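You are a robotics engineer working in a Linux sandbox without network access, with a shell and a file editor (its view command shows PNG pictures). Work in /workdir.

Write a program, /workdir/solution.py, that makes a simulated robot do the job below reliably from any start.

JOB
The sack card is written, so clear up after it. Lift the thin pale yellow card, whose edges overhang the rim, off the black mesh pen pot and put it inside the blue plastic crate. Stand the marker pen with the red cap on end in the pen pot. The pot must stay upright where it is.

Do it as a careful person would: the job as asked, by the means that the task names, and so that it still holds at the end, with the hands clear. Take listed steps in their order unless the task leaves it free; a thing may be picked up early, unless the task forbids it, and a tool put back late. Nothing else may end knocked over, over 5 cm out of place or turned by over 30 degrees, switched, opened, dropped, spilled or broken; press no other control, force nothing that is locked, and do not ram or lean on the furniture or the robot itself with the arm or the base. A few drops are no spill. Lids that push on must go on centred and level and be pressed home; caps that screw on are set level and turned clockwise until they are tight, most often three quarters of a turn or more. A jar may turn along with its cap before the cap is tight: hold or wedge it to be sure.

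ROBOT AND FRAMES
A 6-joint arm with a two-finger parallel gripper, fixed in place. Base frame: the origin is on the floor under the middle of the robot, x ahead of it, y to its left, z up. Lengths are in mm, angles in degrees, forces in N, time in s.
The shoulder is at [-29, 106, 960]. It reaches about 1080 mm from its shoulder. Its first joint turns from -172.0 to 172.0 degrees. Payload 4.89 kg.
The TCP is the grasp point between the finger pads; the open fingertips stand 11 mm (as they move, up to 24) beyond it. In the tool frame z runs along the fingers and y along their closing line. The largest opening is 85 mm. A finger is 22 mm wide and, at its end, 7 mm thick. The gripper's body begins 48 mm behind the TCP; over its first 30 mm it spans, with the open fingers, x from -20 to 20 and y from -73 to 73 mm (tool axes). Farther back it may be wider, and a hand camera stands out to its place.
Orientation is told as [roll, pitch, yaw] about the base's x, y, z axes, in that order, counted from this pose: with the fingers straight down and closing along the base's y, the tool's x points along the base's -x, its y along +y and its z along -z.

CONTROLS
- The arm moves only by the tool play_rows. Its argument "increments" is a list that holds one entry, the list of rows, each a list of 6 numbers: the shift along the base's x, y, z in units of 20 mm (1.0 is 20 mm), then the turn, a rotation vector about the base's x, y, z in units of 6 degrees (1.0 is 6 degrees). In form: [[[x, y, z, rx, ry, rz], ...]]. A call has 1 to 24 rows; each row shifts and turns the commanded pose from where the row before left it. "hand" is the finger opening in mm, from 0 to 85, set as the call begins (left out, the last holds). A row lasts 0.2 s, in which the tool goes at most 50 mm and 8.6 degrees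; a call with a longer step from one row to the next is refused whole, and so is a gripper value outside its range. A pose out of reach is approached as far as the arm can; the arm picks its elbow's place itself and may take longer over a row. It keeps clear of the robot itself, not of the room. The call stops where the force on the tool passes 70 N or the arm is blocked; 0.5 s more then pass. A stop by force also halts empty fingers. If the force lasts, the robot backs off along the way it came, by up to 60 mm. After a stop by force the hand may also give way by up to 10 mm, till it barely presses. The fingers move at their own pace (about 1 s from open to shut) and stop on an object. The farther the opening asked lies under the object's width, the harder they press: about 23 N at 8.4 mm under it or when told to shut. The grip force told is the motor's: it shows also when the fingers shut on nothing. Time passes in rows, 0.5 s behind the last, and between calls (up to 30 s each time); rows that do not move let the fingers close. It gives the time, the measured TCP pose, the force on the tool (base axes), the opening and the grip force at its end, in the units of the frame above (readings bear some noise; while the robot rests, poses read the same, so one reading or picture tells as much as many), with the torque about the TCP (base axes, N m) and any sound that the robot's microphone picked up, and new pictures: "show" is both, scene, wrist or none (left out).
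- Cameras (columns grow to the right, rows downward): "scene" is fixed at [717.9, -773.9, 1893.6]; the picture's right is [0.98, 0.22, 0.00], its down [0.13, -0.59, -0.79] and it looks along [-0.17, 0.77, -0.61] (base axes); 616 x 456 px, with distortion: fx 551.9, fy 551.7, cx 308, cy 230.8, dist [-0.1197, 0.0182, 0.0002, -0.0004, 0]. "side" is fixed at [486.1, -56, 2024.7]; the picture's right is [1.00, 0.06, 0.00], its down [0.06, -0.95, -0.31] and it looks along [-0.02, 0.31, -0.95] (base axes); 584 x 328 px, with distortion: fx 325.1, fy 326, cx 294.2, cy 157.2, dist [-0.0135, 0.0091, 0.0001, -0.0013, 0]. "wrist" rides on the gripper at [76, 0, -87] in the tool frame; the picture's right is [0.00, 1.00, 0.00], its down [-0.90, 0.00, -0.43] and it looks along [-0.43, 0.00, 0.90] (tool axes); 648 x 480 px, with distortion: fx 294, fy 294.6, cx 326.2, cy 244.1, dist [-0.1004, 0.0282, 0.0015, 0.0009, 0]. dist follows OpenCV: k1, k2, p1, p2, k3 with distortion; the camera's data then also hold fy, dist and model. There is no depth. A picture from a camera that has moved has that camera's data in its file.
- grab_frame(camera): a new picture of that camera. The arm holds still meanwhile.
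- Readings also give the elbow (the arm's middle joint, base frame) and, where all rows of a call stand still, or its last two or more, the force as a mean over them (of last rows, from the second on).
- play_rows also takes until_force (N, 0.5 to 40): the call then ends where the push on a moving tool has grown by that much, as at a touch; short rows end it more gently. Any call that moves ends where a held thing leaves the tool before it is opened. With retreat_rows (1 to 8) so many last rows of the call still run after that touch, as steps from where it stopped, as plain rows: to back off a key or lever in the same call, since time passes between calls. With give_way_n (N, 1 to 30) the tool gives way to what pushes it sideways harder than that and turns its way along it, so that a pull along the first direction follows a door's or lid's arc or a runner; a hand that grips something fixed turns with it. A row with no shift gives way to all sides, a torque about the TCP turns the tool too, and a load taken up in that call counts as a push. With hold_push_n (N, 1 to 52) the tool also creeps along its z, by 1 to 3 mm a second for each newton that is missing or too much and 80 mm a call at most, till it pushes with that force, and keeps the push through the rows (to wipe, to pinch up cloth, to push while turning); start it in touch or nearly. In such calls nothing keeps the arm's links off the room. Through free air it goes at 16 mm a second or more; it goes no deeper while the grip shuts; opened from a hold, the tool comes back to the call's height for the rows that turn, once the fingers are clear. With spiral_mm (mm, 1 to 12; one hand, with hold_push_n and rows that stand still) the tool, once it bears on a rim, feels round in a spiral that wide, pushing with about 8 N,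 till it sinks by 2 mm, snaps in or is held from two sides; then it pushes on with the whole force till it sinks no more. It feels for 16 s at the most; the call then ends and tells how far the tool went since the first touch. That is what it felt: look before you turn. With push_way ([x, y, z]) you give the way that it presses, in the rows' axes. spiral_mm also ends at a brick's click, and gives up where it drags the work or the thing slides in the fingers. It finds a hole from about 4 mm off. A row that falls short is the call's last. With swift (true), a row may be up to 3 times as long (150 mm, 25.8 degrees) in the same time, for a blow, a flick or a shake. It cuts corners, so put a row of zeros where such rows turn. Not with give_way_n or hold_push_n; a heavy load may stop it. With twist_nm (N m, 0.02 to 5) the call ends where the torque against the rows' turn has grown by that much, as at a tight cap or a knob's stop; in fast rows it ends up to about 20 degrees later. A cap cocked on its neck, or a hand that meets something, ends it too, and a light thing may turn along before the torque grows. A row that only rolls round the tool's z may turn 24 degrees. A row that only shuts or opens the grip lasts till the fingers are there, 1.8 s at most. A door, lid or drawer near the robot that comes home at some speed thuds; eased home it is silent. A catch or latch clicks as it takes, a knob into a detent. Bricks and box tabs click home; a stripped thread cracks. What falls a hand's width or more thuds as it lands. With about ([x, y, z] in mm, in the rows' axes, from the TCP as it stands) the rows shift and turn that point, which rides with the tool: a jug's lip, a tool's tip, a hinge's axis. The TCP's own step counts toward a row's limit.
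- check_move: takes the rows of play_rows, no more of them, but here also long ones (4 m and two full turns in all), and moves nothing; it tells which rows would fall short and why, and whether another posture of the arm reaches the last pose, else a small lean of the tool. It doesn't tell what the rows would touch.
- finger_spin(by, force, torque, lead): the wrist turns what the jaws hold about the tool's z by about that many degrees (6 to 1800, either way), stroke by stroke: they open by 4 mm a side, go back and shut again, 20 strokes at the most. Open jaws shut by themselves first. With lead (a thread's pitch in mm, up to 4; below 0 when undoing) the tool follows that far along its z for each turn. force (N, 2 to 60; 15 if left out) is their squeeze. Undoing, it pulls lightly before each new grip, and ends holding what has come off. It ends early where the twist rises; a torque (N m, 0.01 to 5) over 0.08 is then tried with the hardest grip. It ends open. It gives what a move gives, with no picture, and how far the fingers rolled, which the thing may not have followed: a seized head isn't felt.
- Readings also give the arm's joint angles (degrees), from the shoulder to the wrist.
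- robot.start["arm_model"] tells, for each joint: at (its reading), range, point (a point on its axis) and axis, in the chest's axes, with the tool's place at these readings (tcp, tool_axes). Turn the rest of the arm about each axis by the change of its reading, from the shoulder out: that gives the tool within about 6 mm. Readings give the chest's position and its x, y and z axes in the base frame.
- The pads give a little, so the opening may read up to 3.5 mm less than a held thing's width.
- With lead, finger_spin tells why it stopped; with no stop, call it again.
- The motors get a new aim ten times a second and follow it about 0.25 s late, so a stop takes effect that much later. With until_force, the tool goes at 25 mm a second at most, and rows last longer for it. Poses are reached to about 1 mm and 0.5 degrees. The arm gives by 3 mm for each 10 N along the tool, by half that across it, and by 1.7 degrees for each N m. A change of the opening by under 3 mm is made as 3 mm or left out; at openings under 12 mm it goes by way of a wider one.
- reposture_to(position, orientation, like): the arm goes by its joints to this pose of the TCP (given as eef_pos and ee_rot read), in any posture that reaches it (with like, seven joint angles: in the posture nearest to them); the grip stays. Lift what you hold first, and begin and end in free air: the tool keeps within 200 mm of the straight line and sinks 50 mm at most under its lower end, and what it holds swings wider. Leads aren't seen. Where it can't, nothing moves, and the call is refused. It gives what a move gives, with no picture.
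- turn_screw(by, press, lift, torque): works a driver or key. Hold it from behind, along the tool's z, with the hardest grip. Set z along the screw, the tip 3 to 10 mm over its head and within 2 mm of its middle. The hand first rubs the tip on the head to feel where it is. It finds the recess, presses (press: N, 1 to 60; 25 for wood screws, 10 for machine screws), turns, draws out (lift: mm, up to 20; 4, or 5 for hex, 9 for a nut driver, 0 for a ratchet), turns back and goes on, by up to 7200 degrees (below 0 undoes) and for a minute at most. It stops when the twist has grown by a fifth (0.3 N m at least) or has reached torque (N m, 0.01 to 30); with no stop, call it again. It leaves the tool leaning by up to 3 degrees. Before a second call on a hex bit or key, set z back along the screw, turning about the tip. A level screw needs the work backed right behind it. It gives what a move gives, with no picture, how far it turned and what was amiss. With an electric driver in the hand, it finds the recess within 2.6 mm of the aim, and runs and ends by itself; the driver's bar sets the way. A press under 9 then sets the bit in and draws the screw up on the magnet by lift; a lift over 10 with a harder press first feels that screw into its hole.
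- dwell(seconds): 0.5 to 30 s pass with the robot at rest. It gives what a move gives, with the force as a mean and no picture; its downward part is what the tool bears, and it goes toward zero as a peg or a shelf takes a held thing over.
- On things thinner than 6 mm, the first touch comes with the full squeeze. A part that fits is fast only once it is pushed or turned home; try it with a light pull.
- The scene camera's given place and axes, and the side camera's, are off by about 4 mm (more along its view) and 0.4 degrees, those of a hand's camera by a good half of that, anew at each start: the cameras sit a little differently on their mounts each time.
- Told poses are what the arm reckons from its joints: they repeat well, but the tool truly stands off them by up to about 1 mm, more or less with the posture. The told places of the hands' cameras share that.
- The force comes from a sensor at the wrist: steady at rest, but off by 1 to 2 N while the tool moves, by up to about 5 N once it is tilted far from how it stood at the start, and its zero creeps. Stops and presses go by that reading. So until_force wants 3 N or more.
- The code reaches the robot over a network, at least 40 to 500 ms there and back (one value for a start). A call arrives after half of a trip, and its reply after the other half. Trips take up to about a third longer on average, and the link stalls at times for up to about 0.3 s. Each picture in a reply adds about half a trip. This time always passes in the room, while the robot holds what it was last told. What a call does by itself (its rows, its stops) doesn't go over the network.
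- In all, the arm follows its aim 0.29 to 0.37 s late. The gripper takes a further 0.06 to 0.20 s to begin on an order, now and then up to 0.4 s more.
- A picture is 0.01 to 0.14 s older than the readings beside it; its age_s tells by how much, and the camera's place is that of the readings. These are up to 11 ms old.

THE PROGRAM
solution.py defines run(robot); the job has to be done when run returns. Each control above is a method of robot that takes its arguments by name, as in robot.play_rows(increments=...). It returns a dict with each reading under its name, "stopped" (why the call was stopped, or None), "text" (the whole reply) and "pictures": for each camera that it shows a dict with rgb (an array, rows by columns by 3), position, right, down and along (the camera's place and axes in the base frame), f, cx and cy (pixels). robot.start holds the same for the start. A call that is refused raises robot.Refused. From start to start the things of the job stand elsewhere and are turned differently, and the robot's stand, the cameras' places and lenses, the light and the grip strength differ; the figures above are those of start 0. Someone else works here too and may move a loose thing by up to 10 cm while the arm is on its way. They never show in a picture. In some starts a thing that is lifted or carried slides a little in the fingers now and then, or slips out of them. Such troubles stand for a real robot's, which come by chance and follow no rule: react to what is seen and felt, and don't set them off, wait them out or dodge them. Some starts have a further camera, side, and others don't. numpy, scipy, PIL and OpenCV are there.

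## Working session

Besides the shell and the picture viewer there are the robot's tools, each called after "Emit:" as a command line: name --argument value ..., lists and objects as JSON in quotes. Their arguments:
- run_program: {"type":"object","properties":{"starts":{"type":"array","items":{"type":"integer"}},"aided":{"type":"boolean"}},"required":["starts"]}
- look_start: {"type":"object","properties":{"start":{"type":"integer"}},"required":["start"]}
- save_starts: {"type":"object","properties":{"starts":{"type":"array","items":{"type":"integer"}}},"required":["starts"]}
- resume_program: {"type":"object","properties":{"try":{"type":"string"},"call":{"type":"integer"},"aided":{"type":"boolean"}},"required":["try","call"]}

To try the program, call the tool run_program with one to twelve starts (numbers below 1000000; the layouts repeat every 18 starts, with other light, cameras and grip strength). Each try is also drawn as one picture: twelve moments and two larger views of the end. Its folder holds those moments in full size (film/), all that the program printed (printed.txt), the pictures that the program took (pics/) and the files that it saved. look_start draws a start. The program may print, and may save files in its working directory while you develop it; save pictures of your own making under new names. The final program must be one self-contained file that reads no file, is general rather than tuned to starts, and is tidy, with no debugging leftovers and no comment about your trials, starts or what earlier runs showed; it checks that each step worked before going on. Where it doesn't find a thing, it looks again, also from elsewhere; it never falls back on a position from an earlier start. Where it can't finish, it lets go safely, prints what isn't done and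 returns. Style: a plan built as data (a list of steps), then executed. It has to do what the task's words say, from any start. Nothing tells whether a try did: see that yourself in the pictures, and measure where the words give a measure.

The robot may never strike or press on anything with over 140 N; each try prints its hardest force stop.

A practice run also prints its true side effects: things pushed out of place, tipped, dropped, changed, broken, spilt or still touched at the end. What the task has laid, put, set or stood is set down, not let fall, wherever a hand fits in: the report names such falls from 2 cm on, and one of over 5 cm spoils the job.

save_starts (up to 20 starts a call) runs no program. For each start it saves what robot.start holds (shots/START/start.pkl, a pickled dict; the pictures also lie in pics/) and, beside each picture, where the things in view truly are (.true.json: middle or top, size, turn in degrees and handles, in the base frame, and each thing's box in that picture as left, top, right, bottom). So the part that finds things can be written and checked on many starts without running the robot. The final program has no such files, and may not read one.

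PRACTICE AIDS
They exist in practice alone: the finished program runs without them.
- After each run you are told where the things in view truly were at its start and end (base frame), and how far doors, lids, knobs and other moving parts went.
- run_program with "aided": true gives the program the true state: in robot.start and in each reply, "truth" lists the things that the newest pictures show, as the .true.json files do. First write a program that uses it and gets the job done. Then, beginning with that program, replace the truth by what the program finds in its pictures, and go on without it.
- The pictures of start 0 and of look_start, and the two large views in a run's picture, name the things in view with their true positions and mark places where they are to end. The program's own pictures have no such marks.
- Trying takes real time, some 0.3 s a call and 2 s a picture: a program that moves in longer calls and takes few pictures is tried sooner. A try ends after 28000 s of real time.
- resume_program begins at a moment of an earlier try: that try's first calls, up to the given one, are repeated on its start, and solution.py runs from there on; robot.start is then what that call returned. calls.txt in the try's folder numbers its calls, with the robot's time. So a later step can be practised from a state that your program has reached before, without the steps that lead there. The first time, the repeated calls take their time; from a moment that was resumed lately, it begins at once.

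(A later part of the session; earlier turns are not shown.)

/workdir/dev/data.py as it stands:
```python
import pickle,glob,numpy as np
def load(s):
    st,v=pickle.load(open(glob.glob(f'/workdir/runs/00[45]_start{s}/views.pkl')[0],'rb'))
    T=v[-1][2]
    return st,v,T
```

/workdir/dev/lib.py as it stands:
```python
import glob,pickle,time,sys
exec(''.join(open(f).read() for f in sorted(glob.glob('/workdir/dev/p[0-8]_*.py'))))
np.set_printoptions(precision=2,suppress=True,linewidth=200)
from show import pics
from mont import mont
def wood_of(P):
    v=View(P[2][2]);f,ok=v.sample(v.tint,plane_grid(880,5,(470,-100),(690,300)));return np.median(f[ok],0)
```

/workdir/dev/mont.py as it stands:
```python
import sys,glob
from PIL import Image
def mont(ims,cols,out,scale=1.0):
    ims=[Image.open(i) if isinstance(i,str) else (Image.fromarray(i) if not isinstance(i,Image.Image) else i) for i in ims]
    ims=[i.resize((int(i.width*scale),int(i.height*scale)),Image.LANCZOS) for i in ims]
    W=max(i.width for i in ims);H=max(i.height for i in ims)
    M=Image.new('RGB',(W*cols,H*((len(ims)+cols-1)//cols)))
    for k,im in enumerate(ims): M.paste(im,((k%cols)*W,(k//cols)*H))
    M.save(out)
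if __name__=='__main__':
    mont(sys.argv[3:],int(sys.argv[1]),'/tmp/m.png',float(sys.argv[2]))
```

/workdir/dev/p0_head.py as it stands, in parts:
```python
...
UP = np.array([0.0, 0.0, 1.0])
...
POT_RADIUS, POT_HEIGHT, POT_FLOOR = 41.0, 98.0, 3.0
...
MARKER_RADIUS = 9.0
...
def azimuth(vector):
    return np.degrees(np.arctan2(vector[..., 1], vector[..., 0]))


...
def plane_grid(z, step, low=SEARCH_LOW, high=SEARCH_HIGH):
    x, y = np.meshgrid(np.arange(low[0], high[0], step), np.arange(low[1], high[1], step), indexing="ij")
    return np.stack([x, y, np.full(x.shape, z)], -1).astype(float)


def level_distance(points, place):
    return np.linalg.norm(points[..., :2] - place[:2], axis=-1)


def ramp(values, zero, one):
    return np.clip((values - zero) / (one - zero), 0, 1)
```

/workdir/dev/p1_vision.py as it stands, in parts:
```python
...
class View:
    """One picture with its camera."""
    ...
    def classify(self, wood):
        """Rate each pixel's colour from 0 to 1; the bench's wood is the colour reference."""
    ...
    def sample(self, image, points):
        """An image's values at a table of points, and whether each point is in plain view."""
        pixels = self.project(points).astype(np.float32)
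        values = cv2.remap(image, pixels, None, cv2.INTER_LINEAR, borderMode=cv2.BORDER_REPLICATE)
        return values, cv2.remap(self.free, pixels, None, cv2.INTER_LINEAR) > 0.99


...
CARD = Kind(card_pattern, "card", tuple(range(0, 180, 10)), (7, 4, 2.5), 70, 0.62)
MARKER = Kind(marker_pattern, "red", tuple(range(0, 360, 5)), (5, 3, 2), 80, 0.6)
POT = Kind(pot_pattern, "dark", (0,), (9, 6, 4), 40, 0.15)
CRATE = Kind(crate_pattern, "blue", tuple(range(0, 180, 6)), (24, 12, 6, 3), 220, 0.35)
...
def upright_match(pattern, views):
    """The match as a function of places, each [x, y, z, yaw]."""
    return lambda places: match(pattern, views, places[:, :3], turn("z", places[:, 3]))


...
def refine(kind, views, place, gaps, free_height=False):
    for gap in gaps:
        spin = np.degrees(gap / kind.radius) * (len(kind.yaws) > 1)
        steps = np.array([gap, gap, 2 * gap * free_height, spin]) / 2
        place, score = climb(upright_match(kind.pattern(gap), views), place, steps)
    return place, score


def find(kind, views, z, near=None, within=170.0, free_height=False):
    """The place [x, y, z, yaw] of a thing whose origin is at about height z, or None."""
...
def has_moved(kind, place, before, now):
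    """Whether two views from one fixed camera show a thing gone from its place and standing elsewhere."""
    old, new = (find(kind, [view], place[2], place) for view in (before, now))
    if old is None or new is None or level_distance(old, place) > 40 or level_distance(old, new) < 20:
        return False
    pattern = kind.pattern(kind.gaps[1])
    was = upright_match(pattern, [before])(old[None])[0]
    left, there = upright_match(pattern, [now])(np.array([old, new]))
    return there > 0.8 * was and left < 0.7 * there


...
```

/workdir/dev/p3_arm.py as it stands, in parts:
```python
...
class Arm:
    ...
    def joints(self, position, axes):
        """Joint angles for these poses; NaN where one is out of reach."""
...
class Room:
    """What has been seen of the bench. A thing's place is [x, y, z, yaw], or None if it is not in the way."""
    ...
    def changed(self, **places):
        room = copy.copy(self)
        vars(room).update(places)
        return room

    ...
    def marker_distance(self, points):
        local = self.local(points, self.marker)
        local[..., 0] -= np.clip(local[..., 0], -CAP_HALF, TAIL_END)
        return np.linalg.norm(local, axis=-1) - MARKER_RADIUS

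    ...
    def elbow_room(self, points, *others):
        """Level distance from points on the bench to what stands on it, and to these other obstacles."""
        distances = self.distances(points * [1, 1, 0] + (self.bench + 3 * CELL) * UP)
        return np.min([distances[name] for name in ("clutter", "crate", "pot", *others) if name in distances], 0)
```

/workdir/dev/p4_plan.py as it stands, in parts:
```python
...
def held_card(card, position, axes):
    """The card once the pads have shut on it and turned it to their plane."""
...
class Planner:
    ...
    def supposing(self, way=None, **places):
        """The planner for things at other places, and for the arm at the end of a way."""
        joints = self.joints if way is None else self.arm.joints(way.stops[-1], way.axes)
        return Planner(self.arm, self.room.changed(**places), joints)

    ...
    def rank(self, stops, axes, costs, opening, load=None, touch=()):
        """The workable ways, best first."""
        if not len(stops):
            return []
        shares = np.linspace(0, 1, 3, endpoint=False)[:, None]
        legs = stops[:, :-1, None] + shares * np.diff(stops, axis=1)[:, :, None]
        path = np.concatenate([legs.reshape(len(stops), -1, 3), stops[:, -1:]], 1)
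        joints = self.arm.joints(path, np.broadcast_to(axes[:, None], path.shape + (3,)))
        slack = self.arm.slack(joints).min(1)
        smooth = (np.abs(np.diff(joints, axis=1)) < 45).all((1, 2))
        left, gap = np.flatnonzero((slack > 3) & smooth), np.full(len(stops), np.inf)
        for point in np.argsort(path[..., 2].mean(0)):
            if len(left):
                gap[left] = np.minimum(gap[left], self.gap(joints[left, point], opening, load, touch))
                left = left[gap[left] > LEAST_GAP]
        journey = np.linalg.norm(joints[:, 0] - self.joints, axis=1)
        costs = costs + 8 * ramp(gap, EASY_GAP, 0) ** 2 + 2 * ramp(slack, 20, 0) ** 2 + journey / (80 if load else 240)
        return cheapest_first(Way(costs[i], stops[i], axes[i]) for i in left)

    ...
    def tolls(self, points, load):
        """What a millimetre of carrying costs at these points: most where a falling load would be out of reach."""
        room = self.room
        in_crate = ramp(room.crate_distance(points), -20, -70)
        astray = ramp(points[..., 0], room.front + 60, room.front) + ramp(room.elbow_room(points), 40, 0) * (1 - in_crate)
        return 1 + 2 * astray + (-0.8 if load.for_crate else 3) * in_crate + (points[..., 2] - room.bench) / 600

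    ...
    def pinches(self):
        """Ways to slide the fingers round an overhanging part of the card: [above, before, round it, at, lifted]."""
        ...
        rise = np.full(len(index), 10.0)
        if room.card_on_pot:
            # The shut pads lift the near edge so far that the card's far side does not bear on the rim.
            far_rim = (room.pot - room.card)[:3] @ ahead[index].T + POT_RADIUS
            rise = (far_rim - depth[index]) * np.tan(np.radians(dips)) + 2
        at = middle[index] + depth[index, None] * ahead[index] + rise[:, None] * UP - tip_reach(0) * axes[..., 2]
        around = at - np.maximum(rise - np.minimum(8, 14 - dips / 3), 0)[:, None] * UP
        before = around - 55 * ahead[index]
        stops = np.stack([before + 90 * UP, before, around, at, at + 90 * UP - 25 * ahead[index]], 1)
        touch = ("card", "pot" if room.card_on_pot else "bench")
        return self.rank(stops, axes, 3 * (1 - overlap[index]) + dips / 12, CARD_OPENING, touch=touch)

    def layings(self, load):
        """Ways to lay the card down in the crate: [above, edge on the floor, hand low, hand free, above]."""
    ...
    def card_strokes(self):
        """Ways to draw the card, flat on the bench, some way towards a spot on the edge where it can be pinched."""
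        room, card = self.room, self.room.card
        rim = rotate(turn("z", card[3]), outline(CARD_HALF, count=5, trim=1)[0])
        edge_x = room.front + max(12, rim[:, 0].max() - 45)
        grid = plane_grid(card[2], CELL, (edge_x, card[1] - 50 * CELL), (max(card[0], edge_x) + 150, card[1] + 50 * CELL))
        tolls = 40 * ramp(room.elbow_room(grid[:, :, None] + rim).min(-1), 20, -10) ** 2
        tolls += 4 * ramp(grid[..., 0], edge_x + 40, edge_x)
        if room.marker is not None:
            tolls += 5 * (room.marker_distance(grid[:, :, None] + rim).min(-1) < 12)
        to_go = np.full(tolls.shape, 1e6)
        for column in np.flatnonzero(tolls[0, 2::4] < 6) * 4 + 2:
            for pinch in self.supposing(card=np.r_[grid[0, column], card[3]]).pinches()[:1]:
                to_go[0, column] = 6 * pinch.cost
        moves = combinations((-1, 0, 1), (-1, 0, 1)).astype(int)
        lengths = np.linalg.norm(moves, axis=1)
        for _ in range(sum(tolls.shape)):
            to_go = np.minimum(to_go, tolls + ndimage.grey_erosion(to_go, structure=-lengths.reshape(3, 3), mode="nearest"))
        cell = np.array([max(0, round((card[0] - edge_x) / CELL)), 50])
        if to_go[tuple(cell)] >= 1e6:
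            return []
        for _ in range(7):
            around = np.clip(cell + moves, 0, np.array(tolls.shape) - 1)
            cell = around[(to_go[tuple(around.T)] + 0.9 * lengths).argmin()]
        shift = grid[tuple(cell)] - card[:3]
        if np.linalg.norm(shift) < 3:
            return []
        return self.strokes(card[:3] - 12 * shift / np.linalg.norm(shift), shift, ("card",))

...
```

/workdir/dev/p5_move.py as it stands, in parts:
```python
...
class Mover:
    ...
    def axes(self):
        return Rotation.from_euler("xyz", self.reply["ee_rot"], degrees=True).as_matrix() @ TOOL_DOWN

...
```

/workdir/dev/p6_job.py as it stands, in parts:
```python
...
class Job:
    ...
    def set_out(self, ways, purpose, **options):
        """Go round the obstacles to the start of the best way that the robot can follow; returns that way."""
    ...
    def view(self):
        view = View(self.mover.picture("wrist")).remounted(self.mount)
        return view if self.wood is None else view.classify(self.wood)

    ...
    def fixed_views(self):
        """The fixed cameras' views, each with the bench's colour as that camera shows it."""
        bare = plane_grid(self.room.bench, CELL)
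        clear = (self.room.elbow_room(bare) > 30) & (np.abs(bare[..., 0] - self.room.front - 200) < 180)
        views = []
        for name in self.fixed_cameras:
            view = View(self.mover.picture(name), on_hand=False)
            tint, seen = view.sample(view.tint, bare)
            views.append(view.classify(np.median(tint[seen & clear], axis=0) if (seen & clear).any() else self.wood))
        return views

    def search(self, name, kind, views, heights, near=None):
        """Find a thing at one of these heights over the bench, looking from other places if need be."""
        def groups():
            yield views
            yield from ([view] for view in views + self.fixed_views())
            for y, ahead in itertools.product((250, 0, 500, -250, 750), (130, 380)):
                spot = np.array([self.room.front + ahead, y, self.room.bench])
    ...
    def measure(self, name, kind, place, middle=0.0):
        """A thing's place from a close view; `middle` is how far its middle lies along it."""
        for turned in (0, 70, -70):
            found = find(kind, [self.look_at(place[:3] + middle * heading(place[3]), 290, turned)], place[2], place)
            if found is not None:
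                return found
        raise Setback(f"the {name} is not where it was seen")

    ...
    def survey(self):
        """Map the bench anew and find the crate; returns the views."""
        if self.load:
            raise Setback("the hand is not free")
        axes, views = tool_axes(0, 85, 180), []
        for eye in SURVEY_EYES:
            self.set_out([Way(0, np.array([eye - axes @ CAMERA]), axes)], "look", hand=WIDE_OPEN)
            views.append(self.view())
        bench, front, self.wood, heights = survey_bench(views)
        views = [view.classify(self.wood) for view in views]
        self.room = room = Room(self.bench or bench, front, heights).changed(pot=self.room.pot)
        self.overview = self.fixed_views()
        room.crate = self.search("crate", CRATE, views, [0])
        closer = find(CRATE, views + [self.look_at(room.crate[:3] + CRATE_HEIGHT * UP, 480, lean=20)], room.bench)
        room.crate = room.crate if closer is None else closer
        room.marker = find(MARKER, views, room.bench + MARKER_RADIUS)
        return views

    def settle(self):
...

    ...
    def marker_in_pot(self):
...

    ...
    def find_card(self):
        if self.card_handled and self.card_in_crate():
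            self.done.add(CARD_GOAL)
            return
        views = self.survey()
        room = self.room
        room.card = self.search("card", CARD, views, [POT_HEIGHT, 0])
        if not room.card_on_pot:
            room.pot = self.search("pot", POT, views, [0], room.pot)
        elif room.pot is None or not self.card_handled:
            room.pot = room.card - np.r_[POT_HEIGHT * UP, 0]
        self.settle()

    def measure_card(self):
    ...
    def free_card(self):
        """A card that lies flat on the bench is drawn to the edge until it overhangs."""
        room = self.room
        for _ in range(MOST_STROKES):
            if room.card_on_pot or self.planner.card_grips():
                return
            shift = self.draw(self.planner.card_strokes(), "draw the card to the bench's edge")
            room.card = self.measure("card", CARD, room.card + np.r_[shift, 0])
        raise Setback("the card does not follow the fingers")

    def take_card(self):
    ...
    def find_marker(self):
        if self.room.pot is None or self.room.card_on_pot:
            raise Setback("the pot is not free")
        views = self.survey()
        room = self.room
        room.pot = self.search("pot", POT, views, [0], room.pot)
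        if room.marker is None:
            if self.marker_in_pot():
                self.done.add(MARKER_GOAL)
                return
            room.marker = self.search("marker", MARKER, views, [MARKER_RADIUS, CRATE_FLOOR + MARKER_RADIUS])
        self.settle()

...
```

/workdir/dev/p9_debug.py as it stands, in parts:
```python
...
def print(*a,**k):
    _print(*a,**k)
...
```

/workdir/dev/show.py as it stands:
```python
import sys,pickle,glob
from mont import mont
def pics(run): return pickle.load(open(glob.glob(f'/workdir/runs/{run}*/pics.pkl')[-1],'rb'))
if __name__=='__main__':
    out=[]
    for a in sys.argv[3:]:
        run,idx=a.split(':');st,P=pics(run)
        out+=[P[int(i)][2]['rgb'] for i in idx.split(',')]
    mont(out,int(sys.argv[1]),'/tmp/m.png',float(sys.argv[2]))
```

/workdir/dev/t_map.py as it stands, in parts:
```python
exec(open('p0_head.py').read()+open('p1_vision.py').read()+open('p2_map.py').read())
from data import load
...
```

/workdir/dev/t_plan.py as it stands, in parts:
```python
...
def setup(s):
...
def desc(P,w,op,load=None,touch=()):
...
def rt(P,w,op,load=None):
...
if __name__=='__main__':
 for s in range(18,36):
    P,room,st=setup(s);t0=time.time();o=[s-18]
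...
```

Emit:
run_program --starts '[0,1,2,4,5,7,9,12]' --aided true

```text
start 0: the program ran to its end; ended at 203 s after 93 calls; force stops 0; side effects: none; picture: runs/018_start0/film.png
truly, at the start (base frame, mm): sack card middle [538.0, 237.0, 978.0], turned 67.0 degrees; plastic crate middle [649.0, 490.0, 965.0], turned -180.0 degrees; marker pen middle [507.0, -21.0, 889.0], turned 121.0 degrees; pen pot middle [538.0, 237.0, 929.0], turned 67.0 degrees
truly, at the end (base frame, mm): sack card middle [593.0, 552.0, 892.0], turned 179.0 degrees; plastic crate middle [649.0, 490.0, 965.0], turned -180.0 degrees; marker pen middle [507.0, -21.0, 889.0], turned 121.0 degrees; pen pot middle [544.0, 232.0, 929.0], turned 66.0 degrees; cardboard box left flap middle [828.0, 217.0, 1083.0], turned to 7.0 degrees (shut -90.0, open 60.0); cardboard box front flap middle [742.0, 100.0, 1087.0], turned to 6.0 degrees (shut -90.0, open 60.0)
truly, parts that move: cardboard box front flap turns from -90 (shut) to 60 (open) degrees: 6 at the start, 6 to 6 on the way, 6 at the end; cardboard box left flap turns from -90 (shut) to 60 (open) degrees: 7 at the start, 7 to 7 on the way, 7 at the end; cardboard box right flap turns from -90 (shut) to 60 (open) degrees: 5 at the start, 5 to 5 on the way, 5 at the end; cardboard box back flap turns from -90 (shut) to 60 (open) degrees: 4 at the start, 4 to 4 on the way, 4 at the end; left supplies bench drawer slides from 0 (shut) to 385 (open) mm: 0 at the start, 0 to 0 on the way, 0 at the end
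lay the card down: TEST DROP at [ 555.9  324.4 1187.3]
Done: put the card inside the crate

start 1: the program ran to its end; ended at 851 s after 666 calls; force stops 0; side effects: sack card on the floor; sack card was dropped, not set down; sack card was let fall 89 cm into its place; picture: runs/018_start1/film.png
truly, at the start (base frame, mm): sack card middle [584.0, -16.0, 978.0], turned -100.0 degrees; plastic crate middle [654.0, 544.0, 965.0], turned 3.0 degrees; marker pen middle [493.0, 160.0, 889.0], turned -92.0 degrees; pen pot middle [584.0, -16.0, 929.0], turned -100.0 degrees; cardboard box front flap middle [742.0, 50.0, 1087.0], turned to 6.0 degrees (shut -90.0, open 60.0)
truly, at the end (base frame, mm): plastic crate middle [654.0, 544.0, 965.0], turned 3.0 degrees; marker pen middle [459.0, 160.0, 889.0], turned -95.0 degrees; pen pot middle [584.0, -16.0, 929.0], turned -100.0 degrees; cardboard box left flap middle [828.0, 167.0, 1083.0], turned to 7.0 degrees (shut -90.0, open 60.0); wrapped tape roll middle [960.0, 350.0, 928.0], turned 0.0 degrees
truly, parts that move: cardboard box front flap turns from -90 (shut) to 60 (open) degrees: 6 at the start, 6 to 6 on the way, 6 at the end; cardboard box left flap turns from -90 (shut) to 60 (open) degrees: 7 at the start, 7 to 7 on the way, 7 at the end; cardboard box right flap turns from -90 (shut) to 60 (open) degrees: 5 at the start, 5 to 5 on the way, 5 at the end; cardboard box back flap turns from -90 (shut) to 60 (open) degrees: 4 at the start, 4 to 4 on the way, 4 at the end; spray bottle trigger turns from 0 (shut) to 20 (open) degrees: -0 at the start, -0 to -0 on the way, -0 at the end
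lay the card down: TEST DROP at [ 549.7  366.2 1166.1]
make sure that the card overhangs: the card is not where it was seen
find the card: the card was not found
find the card: the card was not found
find the card: the card was not found
find the card: the card was not found
find the card: the card was not found
find the card: the card was not found
find the card: the card was not found
find the card: the card was not found
find the card: the card was not found
find the card: the card was not found
NOT done: put the card inside the crate

start 2: the program ran to its end; ended at 410 s after 199 calls; force stops 0; side effects: none; picture: runs/018_start2/film.png
truly, at the start (base frame, mm): sack card middle [498.0, 329.0, 978.0], turned -172.0 degrees; plastic crate middle [692.0, 702.0, 965.0], turned -180.0 degrees; marker pen middle [609.0, 191.0, 889.0], turned 22.0 degrees; pen pot middle [498.0, 329.0, 929.0], turned -172.0 degrees
truly, at the end (base frame, mm): sack card middle [701.0, 701.0, 892.0], turned 82.0 degrees; plastic crate middle [692.0, 702.0, 965.0], turned -180.0 degrees; marker pen middle [609.0, 191.0, 889.0], turned 22.0 degrees; pen pot middle [498.0, 329.0, 929.0], turned -172.0 degrees; cardboard box left flap middle [828.0, 267.0, 1083.0], turned to 7.0 degrees (shut -90.0, open 60.0)
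truly, parts that move: cardboard box front flap turns from -90 (shut) to 60 (open) degrees: 6 at the start, 6 to 6 on the way, 6 at the end; cardboard box left flap turns from -90 (shut) to 60 (open) degrees: 7 at the start, 7 to 7 on the way, 7 at the end; cardboard box right flap turns from -90 (shut) to 60 (open) degrees: 5 at the start, 5 to 5 on the way, 5 at the end; cardboard box back flap turns from -90 (shut) to 60 (open) degrees: 4 at the start, 4 to 4 on the way, 4 at the end; left supplies bench drawer slides from 0 (shut) to 385 (open) mm: 0 at the start, 0 to 0 on the way, 0 at the end
lay the card down: TEST DROP at [ 630.4  282.9 1246.6]
lay the card down: the crate has been moved
Done: put the card inside the crate

start 4: the program ran to its end; ended at 246 s after 120 calls; force stops 0; side effects: none; picture: runs/018_start4/film.png
truly, at the start (base frame, mm): sack card middle [538.0, 285.0, 978.0], turned 154.0 degrees; plastic crate middle [701.0, 636.0, 965.0], turned 156.0 degrees; marker pen middle [549.0, 133.0, 889.0], turned -160.0 degrees; pen pot middle [538.0, 285.0, 929.0], turned 154.0 degrees
truly, at the end (base frame, mm): sack card middle [674.0, 692.0, 892.0], turned -47.0 degrees; plastic crate middle [701.0, 636.0, 965.0], turned 156.0 degrees; marker pen middle [549.0, 133.0, 889.0], turned -160.0 degrees; pen pot middle [538.0, 285.0, 929.0], turned 154.0 degrees; cardboard box left flap middle [878.0, 267.0, 1083.0], turned to 7.0 degrees (shut -90.0, open 60.0)
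truly, parts that move: cardboard box front flap turns from -90 (shut) to 60 (open) degrees: 6 at the start, 6 to 6 on the way, 6 at the end; cardboard box left flap turns from -90 (shut) to 60 (open) degrees: 7 at the start, 7 to 7 on the way, 7 at the end; cardboard box right flap turns from -90 (shut) to 60 (open) degrees: 5 at the start, 5 to 5 on the way, 5 at the end; cardboard box back flap turns from -90 (shut) to 60 (open) degrees: 4 at the start, 4 to 4 on the way, 4 at the end; left supplies bench drawer slides from 0 (shut) to 385 (open) mm: 0 at the start, 0 to 0 on the way, 0 at the end
lay the card down: TEST DROP at [ 633.6  261.3 1285.3]
Done: put the card inside the crate

start 5: the program ran to its end; ended at 243 s after 114 calls; force stops 0; side effects: none; picture: runs/018_start5/film.png
truly, at the start (base frame, mm): sack card middle [626.0, 191.0, 978.0], turned -119.0 degrees; plastic crate middle [529.0, 566.0, 965.0], turned 71.0 degrees; marker pen middle [511.0, 218.0, 889.0], turned -86.0 degrees; pen pot middle [626.0, 191.0, 929.0], turned -119.0 degrees; cardboard box front flap middle [692.0, 150.0, 1087.0], turned to 6.0 degrees (shut -90.0, open 60.0); cardboard box left flap middle [778.0, 267.0, 1083.0], turned to 7.0 degrees (shut -90.0, open 60.0)
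truly, at the end (base frame, mm): sack card middle [511.0, 629.0, 892.0], turned 64.0 degrees; plastic crate middle [529.0, 566.0, 965.0], turned 71.0 degrees; marker pen middle [511.0, 218.0, 889.0], turned -86.0 degrees; pen pot middle [626.0, 191.0, 929.0], turned -118.0 degrees; cardboard box left flap middle [778.0, 267.0, 1083.0], turned to 7.0 degrees (shut -90.0, open 60.0)
truly, parts that move: cardboard box front flap turns from -90 (shut) to 60 (open) degrees: 6 at the start, 6 to 6 on the way, 6 at the end; cardboard box left flap turns from -90 (shut) to 60 (open) degrees: 7 at the start, 7 to 7 on the way, 7 at the end; cardboard box right flap turns from -90 (shut) to 60 (open) degrees: 5 at the start, 5 to 5 on the way, 5 at the end; cardboard box back flap turns from -90 (shut) to 60 (open) degrees: 4 at the start, 4 to 4 on the way, 4 at the end; spray bottle trigger turns from 0 (shut) to 20 (open) degrees: -0 at the start, -0 to -0 on the way, -0 at the end; left supplies bench drawer slides from 0 (shut) to 385 (open) mm: 0 at the start, 0 to 0 on the way, 0 at the end; right supplies bench drawer slides from 0 (shut) to 385 (open) mm: 0 at the start, 0 to 0 on the way, 0 at the end
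lay the card down: TEST DROP at [ 500.2  219.9 1110.8]
Done: put the card inside the crate

start 7: the program ran to its end; ended at 421 s after 169 calls; force stops 0; side effects: none; picture: runs/018_start7/film.png
truly, at the start (base frame, mm): sack card middle [500.0, 317.0, 978.0], turned 45.0 degrees; plastic crate middle [711.0, 617.0, 965.0], turned 92.0 degrees; marker pen middle [469.0, 114.0, 889.0], turned 98.0 degrees; pen pot middle [500.0, 317.0, 929.0], turned 45.0 degrees
truly, at the end (base frame, mm): sack card middle [694.0, 621.0, 892.0], turned -112.0 degrees; plastic crate middle [711.0, 617.0, 965.0], turned 92.0 degrees; marker pen middle [469.0, 114.0, 889.0], turned 98.0 degrees; pen pot middle [500.0, 317.0, 929.0], turned 45.0 degrees; cardboard box left flap middle [828.0, 217.0, 1083.0], turned to 7.0 degrees (shut -90.0, open 60.0)
truly, parts that move: cardboard box front flap turns from -90 (shut) to 60 (open) degrees: 6 at the start, 6 to 6 on the way, 6 at the end; cardboard box left flap turns from -90 (shut) to 60 (open) degrees: 7 at the start, 7 to 7 on the way, 7 at the end; cardboard box right flap turns from -90 (shut) to 60 (open) degrees: 5 at the start, 5 to 5 on the way, 5 at the end; cardboard box back flap turns from -90 (shut) to 60 (open) degrees: 4 at the start, 4 to 4 on the way, 4 at the end
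lay the card down: TEST DROP at [ 562.3  354.1 1180.5]
Done: put the card inside the crate

start 9: the program ran to its end; ended at 234 s after 106 calls; force stops 0; side effects: none; picture: runs/018_start9/film.png
truly, at the start (base frame, mm): sack card middle [551.0, 160.0, 978.0], turned 57.0 degrees; plastic crate middle [685.0, 573.0, 965.0], turned 4.0 degrees; marker pen middle [687.0, -67.0, 889.0], turned 74.0 degrees; pen pot middle [551.0, 160.0, 929.0], turned 57.0 degrees
truly, at the end (base frame, mm): sack card middle [689.0, 572.0, 892.0], turned 68.0 degrees; plastic crate middle [685.0, 573.0, 965.0], turned 4.0 degrees; marker pen middle [687.0, -67.0, 889.0], turned 74.0 degrees; pen pot middle [551.0, 160.0, 929.0], turned 57.0 degrees; cardboard box left flap middle [878.0, 217.0, 1083.0], turned to 7.0 degrees (shut -90.0, open 60.0)
truly, parts that move: cardboard box front flap turns from -90 (shut) to 60 (open) degrees: 6 at the start, 6 to 6 on the way, 6 at the end; cardboard box left flap turns from -90 (shut) to 60 (open) degrees: 7 at the start, 7 to 7 on the way, 7 at the end; cardboard box right flap turns from -90 (shut) to 60 (open) degrees: 5 at the start, 5 to 5 on the way, 5 at the end; cardboard box back flap turns from -90 (shut) to 60 (open) degrees: 4 at the start, 4 to 4 on the way, 4 at the end; left supplies bench drawer slides from 0 (shut) to 385 (open) mm: 0 at the start, 0 to 0 on the way, 0 at the end
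lay the card down: TEST DROP at [ 593.3  316.4 1130.1]
Done: put the card inside the crate

start 12: the program ran to its end; ended at 178 s after 93 calls; force stops 0; side effects: none; picture: runs/018_start12/film.png
truly, at the start (base frame, mm): sack card middle [534.0, 244.0, 978.0], turned 169.0 degrees; plastic crate middle [648.0, 696.0, 965.0], turned -158.0 degrees; marker pen middle [644.0, 27.0, 889.0], turned 174.0 degrees; pen pot middle [534.0, 244.0, 929.0], turned 169.0 degrees; cardboard box front flap middle [742.0, 150.0, 1087.0], turned to 6.0 degrees (shut -90.0, open 60.0)
truly, at the end (base frame, mm): sack card middle [703.0, 678.0, 892.0], turned 34.0 degrees; plastic crate middle [648.0, 696.0, 965.0], turned -158.0 degrees; marker pen middle [644.0, 27.0, 889.0], turned 174.0 degrees; pen pot middle [534.0, 244.0, 929.0], turned 169.0 degrees
truly, parts that move: cardboard box front flap turns from -90 (shut) to 60 (open) degrees: 6 at the start, 6 to 6 on the way, 6 at the end; cardboard box left flap turns from -90 (shut) to 60 (open) degrees: 7 at the start, 7 to 7 on the way, 7 at the end; cardboard box right flap turns from -90 (shut) to 60 (open) degrees: 5 at the start, 5 to 5 on the way, 5 at the end; cardboard box back flap turns from -90 (shut) to 60 (open) degrees: 4 at the start, 4 to 4 on the way, 4 at the end; left supplies bench drawer slides from 0 (shut) to 385 (open) mm: 0 at the start, 0 to 0 on the way, 0 at the end
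lay the card down: TEST DROP at [ 570.7  466.4 1230.9]
Done: put the card inside the crate
```

```bash
cd /workdir/dev; cat > lg2.sh <<'E'
#!/bin/bash
# lg2.sh RUN FROM N : compact log
sed -n "/$2/,\$p" /workdir/runs/$1/log.txt | grep -E "TRUTH (sack|marker|pen|plastic)|find (card|marker) |way |!!!|hold_push|CHECK|SEEN|REFUSED|ROUTE|hand': 0.0" | grep -vE "find marker 4|has_moved False|set_out.*hand" | sed -E "s/'//g; s/ +/ /g; s/; the commanded.*//; s/\/set_out:[0-9]+//; s/stopped in //; s/TRUTH (sack|marker|pen|plastic) /T /; s/ [0-9.]+s$//; s/\{hold_push.*\}//; s/ g [0-9.]+ *$//; s/draw the card to the benchs edge/draw/" | cut -c1-120 | head -${3:-60}
E
chmod +x lg2.sh; ./lg2.sh 018_start1 "TEST DROP" 45; echo; grep -B3 "has_moved True" ../runs/018_start2/log.txt; grep -n "pic .*\(scene\|side\)" ../runs/018_start2/log.txt
```

```text
!!!!!! lay the card down: TEST DROP at [ 549.7 366.2 1166.1]
 CHECK card_area 0.0 
 CHECK card_area 0.0 
 CHECK card_area 0.0 
 find card 4 None
 find card 4 [522.8 212.4 880.2 51.9] score 0.79
 find card 1 [522. 212.3 880.2 52.4] score 0.89
 119.5 free_card:1309/draw:1162 7 {hand: 0.0} [534.1 211.9 974.4] w 0.0 F [0.6, -0.1, 0.2]
 way draw #0 of 178 cost 0.1 az 0 dip 90
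 T card [521. 212. 893. 53. 169.]
 T pen [493. 160. 889. -92. 1.]
 127.9 free_card:1309/draw:1167 14  [470.5 212.4 920.9] w 0.0 F [1.0, 0.1, 4.9]
 T card [457. 213. 897. 49. 179.]
 T pen [459. 160. 889. -96. 160.]
 T card [511. 177. 0. 95. 180.]
 T pen [459. 160. 889. -95. 162.]
 find card 1 None
 find card 1 None
 find card 1 None
!!!!!! make sure that the card overhangs: the card is not where it was seen
 CHECK card_area 0.0 
 CHECK card_area 0.0 
 CHECK card_area 0.0 
 find card 4 None
 find card 4 None
 find card 1 None
 find card 1 None
 find card 1 None
 find card 1 None
 find card 1 None
 find card 1 None
 find card 1 None
 find card 1 None
 find card 1 None
 find card 1 None
 find card 1 None
 find card 1 None
 find card 1 None
 find card 1 None
 find card 1 None
 find card 1 None
 find card 1 None
 find card 1 None
 find card 1 None
 find card 1 None

      pic 33 side lay_card:1332/watch:1237
      find crate 1 [723.6 685.3 879.3  90. ] score 0.32 0.1s
      find crate 1 [673.2 744.8 879.3   4.9] score 0.38 0.1s
      CHECK has_moved True 
13:      pic 4 scene find_card:1276/survey:1252
14:      pic 5 side find_card:1276/survey:1252
63:      pic 13 scene lay_card:1331/_set_out:1511
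82:      pic 21 scene find_card:1276/survey:1252
83:      pic 22 side find_card:1276/survey:1252
192:      pic 32 scene lay_card:1332/watch:1237
193:      pic 33 side lay_card:1332/watch:1237
232:      pic 41 scene find_card:1276/survey:1252
233:      pic 42 side find_card:1276/survey:1252
```

```bash
cd /workdir/dev; for s in 0 1 2 4 5 7 9 12; do echo "start $s: $(sed -n '1,/TEST DROP/p' ../runs/018_start$s/log.txt | grep 'TRUTH sack' | tail -1) strokes $(grep -c hold_push ../runs/018_start$s/log.txt)"; done; ./lg2.sh 018_start0 "TEST DROP" 30;  ./lg2.sh 018_start7 "TEST DROP" 60 | grep -v "find card"; python3 show.py 4 0.55 018_start1:14,15,19,20 018_start2:23,33 018_start7:12,13
```

```text
start 0:       TRUTH sack card [440. 283. 880. 139.   0.] strokes 0
start 1:       TRUTH sack card [520. 212. 893.  53. 169.] strokes 1
start 2:       TRUTH sack card [687. 344. 880.  79.   0.] strokes 5
start 4:       TRUTH sack card [597. 343. 880. -57.   0.] strokes 3
start 5:       TRUTH sack card [457. 148. 880. -87.   0.] strokes 2
start 7:       TRUTH sack card [659. 344. 880. 161.   0.] strokes 8
start 9:       TRUTH sack card [560. 274. 880.  59.   0.] strokes 1
start 12:       TRUTH sack card [443. 452. 880.   5.   0.] strokes 0
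!!!!!! lay the card down: TEST DROP at [ 555.9 324.4 1187.3]
 CHECK card_area 0.0 
 CHECK card_area 0.0 
 CHECK card_area 0.0 
 find card 4 None
 find card 4 [434.8 282.6 880. 141.7] score 0.73
 find card 1 [437.6 283.3 880. 138.9] score 0.94
 way pinch the card #0 of 18 cost 11.5 az 72 dip 35
 CHECK stays True score 1.00 off 4.0
 T card [440. 283. 881. 139. 1.]
 166.1 take_card:1321 5 {hand: 0.0} [407.2 265.7 905.2] w 6.1 F [1.1, -3.2, 1.9]
 T card [446. 295. 891. 138. 10.]
 T card [435. 268. 966. 144. 37.]
 T pot [541. 234. 929. 68. 0.]
 CHECK stays False score 0.05 off 9.5
 ROUTE lay_card:1331/_set_out:1511 len 549 zmax 1245 gap -8 at 1 ends -6 62
 T card [ 593. 565. 1115. -180. 65.]
 T pot [544. 232. 929. 66. 0.]
 way lay the card down #0 of 756 cost 5.8 az 134 dip 56
 T card [ 593. 564. 929. -179. 65.]
 T card [ 594. 565. 927. -179. 65.]
 T card [ 593. 556. 920. -180. 48.]
 T card [593. 552. 892. 179. 0.]
 CHECK card_area 4032.0 
!!!!!! Done: put the card inside the crate
!!!!!! lay the card down: TEST DROP at [ 562.3 354.1 1180.5]
 CHECK card_area 0.0 
 CHECK card_area 0.0 
 CHECK card_area 0.0 
 139.8 free_card:1309/draw:1162 15 {hand: 0.0} [663.2 354.4 975.3] w 0.0 F [-0.1, 0.5, 0.3]
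 way draw #0 of 30 cost 2.3 az 0 dip 90
 150.9 free_card:1309/draw:1167 17  [623.4 284. 904.8] w 0.0 F [0.3, 1.5, 3.5]
 T card [631. 291. 880. 160. 0.]
 T card [631. 290. 880. 160. 0.]
 169.4 free_card:1309/draw:1162 16 {hand: 0.0} [632.9 300.4 974.9] w 0.0 F [0.3, 0.0, 0.1]
 way draw #0 of 82 cost 0.6 az 0 dip 90
 180.3 free_card:1309/draw:1167 16  [602.8 230.9 904.8] w 0.0 F [0.9, 2.6, 5.8]
 T card [610. 238. 880. 160. 0.]
 198.5 free_card:1309/draw:1162 16 {hand: 0.0} [614.5 247.1 974.4] w 0.0 F [-0.2, 0.0, -0.3]
 way draw #0 of 97 cost 0.3 az 0 dip 90
 209.6 free_card:1309/draw:1167 17  [572.9 178.2 904.9] w 0.0 F [1.2, 2.8, 5.9]
 T card [582. 184. 880. 160. 0.]
 T card [581. 183. 880. 160. 0.]
 225.3 free_card:1309/draw:1162 6 {hand: 0.0} [581.6 194.4 974.4] w 0.0 F [0.2, 0.0, 0.4]
 way draw #0 of 127 cost 0.2 az 0 dip 90
 235.7 free_card:1309/draw:1167 15  [570. 124.6 904.7] w 0.0 F [0.0, 1.7, 3.4]
 T card [576. 135. 880. 160. 0.]
 249.9 free_card:1309/draw:1162 6 {hand: 0.0} [575.3 147.6 974.6] w 0.0 F [0.2, 0.0, -0.2]
 way draw #0 of 146 cost 0.1 az 0 dip 90
 260.3 free_card:1309/draw:1167 15  [569.1 76.2 904.7] w 0.0 F [-0.5, 1.9, 5.5]
 T card [575. 86. 880. 159. 0.]
 275.4 free_card:1309/draw:1162 7 {hand: 0.0} [575.5 97.9 974.2] w 0.0 F [0.2, 0.3, 0.2]
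 way draw #0 of 150 cost 0.1 az 0 dip 90
 286.2 free_card:1309/draw:1167 15  [560. 28.2 904.7] w 0.0 F [0.3, 2.1, 3.1]
 T card [567. 40. 880. 159. 0.]
 T card [567. 39. 880. 159. 0.]
 303.8 free_card:1309/draw:1162 16 {hand: 0.0} [573.8 48.7 974. ] w 0.0 F [0.5, 0.2, 0.1]
 way draw #0 of 121 cost 0.4 az 0 dip 90
 315.0 free_card:1309/draw:1167 19  [516.1 -20.3 904.7] w 0.0 F [1.3, 3.2, 3.8]
 T card [528. -14. 880. 164. 0.]
 T card [527. -14. 880. 164. 0.]
 333.4 free_card:1309/draw:1162 10 {hand: 0.0} [537.3 -13.5 974.9] w 0.0 F [0.3, 0.4, 0.1]
 way draw #0 of 131 cost 0.4 az 0 dip 90
 344.1 free_card:1309/draw:1167 15  [468.4 -13.8 904.5] w 0.0 F [0.7, 0.4, 4.3]
 T card [476. -13. 880. 170. 0.]
 way pinch the card #0 of 8 cost 10.3 az 66 dip 19
 CHECK stays True score 0.97 off 0.7
 378.1 take_card:1321 5 {hand: 0.0} [407.6 -44. 899.8] w 2.4 F [-1.5, 0.4, 4.0]
 T card [478. -9. 887. 168. 10.]
 T card [465. -30. 964. 172. 21.]
 CHECK stays False score 0.05 off 4.9
 T card [ 628. 581. 1122. -102. 80.]
 way lay the card down #0 of 213 cost 6.2 az 114 dip 73
 T card [ 628. 581. 1123. -102. 80.]
```

View /tmp/m.png

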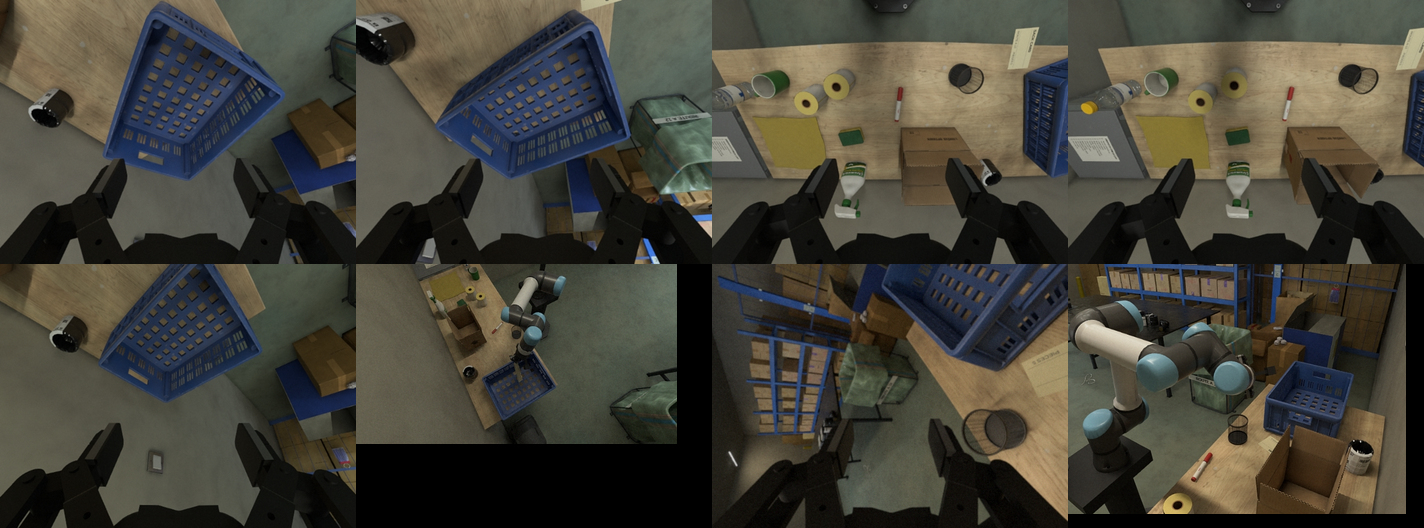

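```bash
cd /workdir/dev; cat > ed.py <<'E'
def sub(f,*pairs):
    s=open(f).read()
    for a,b in pairs:
        assert s.count(a)==1,(f,a,s.count(a))
        s=s.replace(a,b)
    open(f,'w').write(s)
E
sed -i "s#glob.glob(f'/workdir/runs/{run}\*/pics.pkl')\[-1\]#f'/workdir/runs/{run}/pics.pkl'#" show.py
python3 - <<'E'
from ed import sub
sub('p1_vision.py',('''    old, new = (find(kind, [view], place[2], place) for view in (before, now))
    if old is None or new is None or level_distance(old, place) > 40 or level_distance(old, new) < 20:
        return False
    pattern = kind.pattern(kind.gaps[1])
    was = upright_match(pattern, [before])(old[None])[0]
    left, there = upright_match(pattern, [now])(np.array([old, new]))
    return there > 0.8 * was and left < 0.7 * there
''','''    old, was = refine(kind, [before], place, kind.gaps[:2])
    new = find(kind, [now], place[2], old, within=120)
    if was < 1.2 * kind.least or new is None or level_distance(old, new) < 30:
        return False
    left, there = upright_match(kind.pattern(kind.gaps[1]), [now])(np.array([old, new]))
    return there > 0.85 * was and left < 0.6 * there
'''))
sub('p4_plan.py',
("        stops = np.stack([before + 90 * UP, before, around, at, at + 90 * UP - 25 * ahead[index]], 1)\n",
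 "        lifted = at - 25 * ahead[index] + (90 + room.bench + POT_HEIGHT - room.card[2]) * UP\n        stops = np.stack([before + 90 * UP, before, around, at, lifted], 1)\n"),
("            tolls += 5 * (room.marker_distance(grid[:, :, None] + rim).min(-1) < 12)","            tolls += 30 * ramp(room.marker_distance(grid[:, :, None] + rim).min(-1), 30, 10)"),
("ramp(points[..., 0], room.front + 60, room.front) + ramp(room.elbow_room(points), 40, 0) * (1 - in_crate)","(2 * ramp(points[..., 0], room.front + 130, room.front) ** 2 + ramp(room.elbow_room(points), 40, 0)) * (1 - in_crate)"),
("journey / (80 if load else 240)","journey / (45 if load else 240)"))
sub('p6_job.py',
('''            room.card = self.measure("card", CARD, room.card + np.r_[shift, 0])
''','''            room.card = self.measure("card", CARD, room.card + np.r_[shift, 0])
            self.note_marker([self.view()])
'''),
('''        self.room = room = Room(self.bench or bench, front, heights).changed(pot=self.room.pot)''','''        self.room = room = Room(self.bench or bench, front, heights).changed(pot=self.room.pot, marker=self.room.marker)'''),
('''        room.marker = find(MARKER, views, room.bench + MARKER_RADIUS)
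        return views
''','''        return views

    def note_marker(self, views):
        """Keep track of the marker as an obstacle; where the card hides it, its last place holds."""
        marker = find(MARKER, views, self.room.bench + MARKER_RADIUS)
        if marker is not None:
            self.room.marker = marker
'''),
('''            room.pot = room.card - np.r_[POT_HEIGHT * UP, 0]
        self.settle()''','''            room.pot = room.card - np.r_[POT_HEIGHT * UP, 0]
        self.note_marker(views)
        self.settle()'''),
('''        if room.marker is None:
            if self.marker_in_pot():''','''        room.marker = find(MARKER, views, room.bench + MARKER_RADIUS)
        if room.marker is None:
            if self.marker_in_pot():'''))
E
cat > t_watch.py <<'E'
from lib import *
import os
n=fp=tp=0;S={}
for d in sorted(glob.glob('../runs/01[018]_start*')):
    run=os.path.basename(d);st,P=pics(run);over={}
    for who,cam,pic,T,pos,ax,op in P:
        if cam=='wrist' or 'lay_card' in who and 'watch' not in who: continue
        v=View(pic,False);bare=plane_grid(880,10,(500,-100),(680,300));t,ok=v.sample(v.tint,bare)
        if not ok.any(): continue
        v.classify(np.median(t[ok],0))
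        if 'survey' in who: over[cam]=v
        elif 'watch' in who and cam in over:
            kind,nm=(CRATE,'plastic crate') if 'lay' in who else (POT,'pen pot')
            place=np.r_[T[nm][:2],880,T[nm][3]]
            a=has_moved(kind,place,over[cam],v);w=copy.copy(v);w.position=v.position+[50,-50,0];b=has_moved(kind,place,over[cam],w)
            s=S.setdefault((nm,cam),[0,0,0]);s[0]+=1;s[1]+=int(a);s[2]+=int(b)
print(S)
E
python3 t_watch.py; sed -i 's/for s in range(18,36):/for s in [18+int(a) for a in sys.argv[1:]] or range(18,36):/' t_plan.py; python3 t_plan.py 4 12 14 17 2 11| paste - - | sed 's/  */ /g'
```

```text
{('plastic crate', 'scene'): [21, 0, 11], ('plastic crate', 'side'): [21, 0, 3], ('pen pot', 'scene'): [15, 0, 11], ('pen pot', 'side'): [15, 0, 7]}
4 PINCH c12.9 az89 dip18 g43 s14 (len473 out473 z1209 g85) LAY 58 c9.2 az-28 dip62 g26 s12 slope80 (len1205 out1163 z1214 g43) 	 GRIP c4.0 az20 dip69 g47 s24 STAND 88 c2.7 az102 dip20 g45 s19 (len880 out880 z1118 g33) 11.6
12 PINCH c10.4 az96 dip6 g35 s15 (len524 out524 z1196 g73) LAY 175 c7.7 az-21 dip66 g35 s14 slope73 (len1439 out1340 z1170 g37) 	 GRIP c3.7 az-5 dip69 g47 s36 STAND 91 c2.4 az96 dip20 g45 s19 (len725 out725 z1206 g31) 7.8
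14 PINCH c14.2 az108 dip6 g33 s12 (len538 out538 z1216 g33) LAY 15 c10.9 az-1 dip67 g20 s4 slope80 (len1398 out1306 z1267 g35) 	 GRIP c4.6 az126 dip80 g47 s66 STAND 84 c3.9 az24 dip9 g31 s23 (len705 out705 z1126 g33) 7.9
17 PINCH c11.5 az-59 dip18 g30 s16 (len1048 out1048 z1239 g30) LAY 1368 c6.9 az3 dip72 g30 s43 slope73 (len626 out493 z1143 g33) 	 GRIP c8.5 az-156 dip90 g27 s41 STAND 45 c6.2 az-12 dip8 g24 s16 (len578 out578 z1131 g32) 12.7
2 PINCH c12.1 az-66 dip6 g24 s18 (len1098 out1098 z1133 g21) LAY 65 c8.1 az-16 dip71 g27 s8 slope80 (len497 out467 z1185 g29) 	 GRIP c7.4 az-158 dip89 g37 s68 STAND 68 c6.3 az12 dip8 g24 s20 (len525 out525 z1144 g32) 8.1
11 PINCH c17.2 az24 dip18 g28 s11 (len660 out660 z1133 g73) LAY 3 c12.6 az6 dip63 g10 s19 slope65 (len697 out623 z1128 g28) 	 GRIP c4.4 az-96 dip69 g47 s40 STAND 83 c4.1 az-18 dip20 g27 s19 (len822 out822 z1096 g27) 7.2
```

```bash
cd /workdir/dev; python3 - <<'E'
from t_plan import *
for s in (30,22):
    P,room,st=setup(s);W=P.pinches();seen=set()
    for w in W:
        k=(round(azimuth(w.axes[:,2])/30),w.axes[2,1]>0)
        if k in seen: continue
        seen.add(k);h=held_card(room.card,w.stops[3],w.axes);Q=P.supposing(w,card=None);L=Q.layings(h)
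        print(s-18,desc(P,w,44,None,('card','pot')),Q.joints,len(L),*((desc(Q,L[0],44,h,('bench','crate floor')),P.arm.joints(L[0].stops[0],L[0].axes),rt(Q,L[0],0,h)) if L else ()))
E
```

```text
12 c2.3 az96 dip6 g37 s17 [-24.   8. 110.  39.  30. -80.] 62 c9.7 az113 dip66 g32 s5 [37. 49. 19. 75. 67. 59.] (len616 out383 z1138 g54)
12 c2.5 az96 dip6 g37 s17 [-24.   8. 110.  39.  30. 100.] 101 c9.7 az7 dip70 g27 s10 [ 41.  47.  24.  88. 101.   1.] (len1465 out1418 z1248 g37)
12 c2.6 az108 dip6 g37 s25 [-19.  29.  80.  29.  37. -82.] 5 c12.3 az-10 dip59 g10 s28 [  47.   35.   49.  101.  115. -147.] (len1182 out1149 z1220 g39)
12 c3.2 az0 dip11 g39 s17 [ 36.   7. 142. 224. 125.  99.] 0
12 c3.3 az6 dip11 g36 s14 [ 32.   5. 145. 226. 115. -84.] 0
12 c3.6 az-72 dip11 g31 s18 [ 46.  29.  75.  38. 150.  69.] 0
12 c3.9 az-18 dip18 g35 s20 [ 40.   1. 137. 197. 144. 116.] 1 c13.3 az-20 dip54 g9 s17 [ 47.  44.  31.  90. 122. 143.] (len447 out396 z1146 g39)
12 c3.9 az72 dip18 g40 s8 [-24.  -3. 121.  99.  19. -20.] 114 c8.8 az0 dip71 g32 s14 [ 41.  45.  28.  87. 102. 108.] (len716 out413 z1201 g58)
12 c4.3 az72 dip18 g48 s9 [-29. -20. 130.  79.  21. 147.] 173 c9.3 az136 dip77 g27 s18 [ 38.  39.  32.  69.  78. 136.] (len664 out538 z1142 g43)
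12 c5.0 az-66 dip6 g22 s11 [  47.   26.   84.   36.  156. -104.] 0
12 c5.3 az18 dip18 g29 s7 [ 19.  -7. 148. 213.  91. -90.] 0
12 c5.4 az18 dip18 g29 s7 [ 19.  -7. 148. 213.  91.  90.] 0
12 c6.4 az-78 dip18 g17 s24 [ 44.  28.  74.  43. 144.  64.] 19 c9.1 az-15 dip65 g22 s14 [ 45.  40.  39.  92. 112.  34.] (len542 out273 z1232 g40)
4 c3.0 az6 dip6 g36 s15 [ 39.  19. 137. 238. 123.  94.] 0
4 c3.1 az119 dip6 g28 s30 [-12.  36.  68.  23.  42. -83.] 0
4 c3.2 az42 dip6 g37 s13 [-17.  15. 143. 237.  31.  80.] 28 c12.0 az101 dip62 g22 s8 [ 37.  49.  23.  84.  65. -23.] (len770 out477 z1208 g49)
4 c3.2 az42 dip6 g37 s13 [ -17.   15.  143.  237.   31. -100.] 22 c12.8 az-18 dip62 g18 s11 [ 44.  47.  26.  87. 114. -81.] (len603 out393 z1182 g58)
4 c3.5 az12 dip6 g32 s10 [ 34.  17. 140. 241. 112. -88.] 0
4 c3.6 az96 dip18 g40 s17 [-18.  11.  96.  56.  30. -55.] 5 c12.2 az-34 dip54 g11 s18 [  44.   39.   41.   89.  125. -134.] (len1211 out1211 z1187 g37)
4 c3.7 az48 dip6 g31 s8 [-19.  17. 140. 232.  24.  76.] 65 c10.9 az-28 dip60 g24 s16 [ 42.  45.  31.  86. 118. 127.] (len819 out339 z1221 g65)
4 c3.8 az48 dip6 g31 s8 [ -19.   17.  140.  232.   24. -104.] 59 c12.0 az51 dip66 g13 s23 [  36.   41.   38.  101.   84. -147.] (len587 out432 z1151 g40)
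4 c3.8 az96 dip18 g40 s17 [-18.  11.  96.  56.  30. 125.] 2 c12.6 az-34 dip54 g11 s16 [ 43.  41.  39.  89. 125.  44.] (len1201 out1201 z1275 g43)
4 c3.9 az-72 dip6 g25 s18 [  47.   33.   73.   29.  150. -100.] 0
4 c3.9 az-72 dip6 g25 s18 [ 47.  33.  73.  29. 150.  80.] 0
4 c4.0 az119 dip6 g22 s30 [-12.  35.  70.  24.  42.  97.] 0
4 c4.1 az-18 dip18 g30 s17 [ 47.   6. 129. 188. 149. 123.] 0
```

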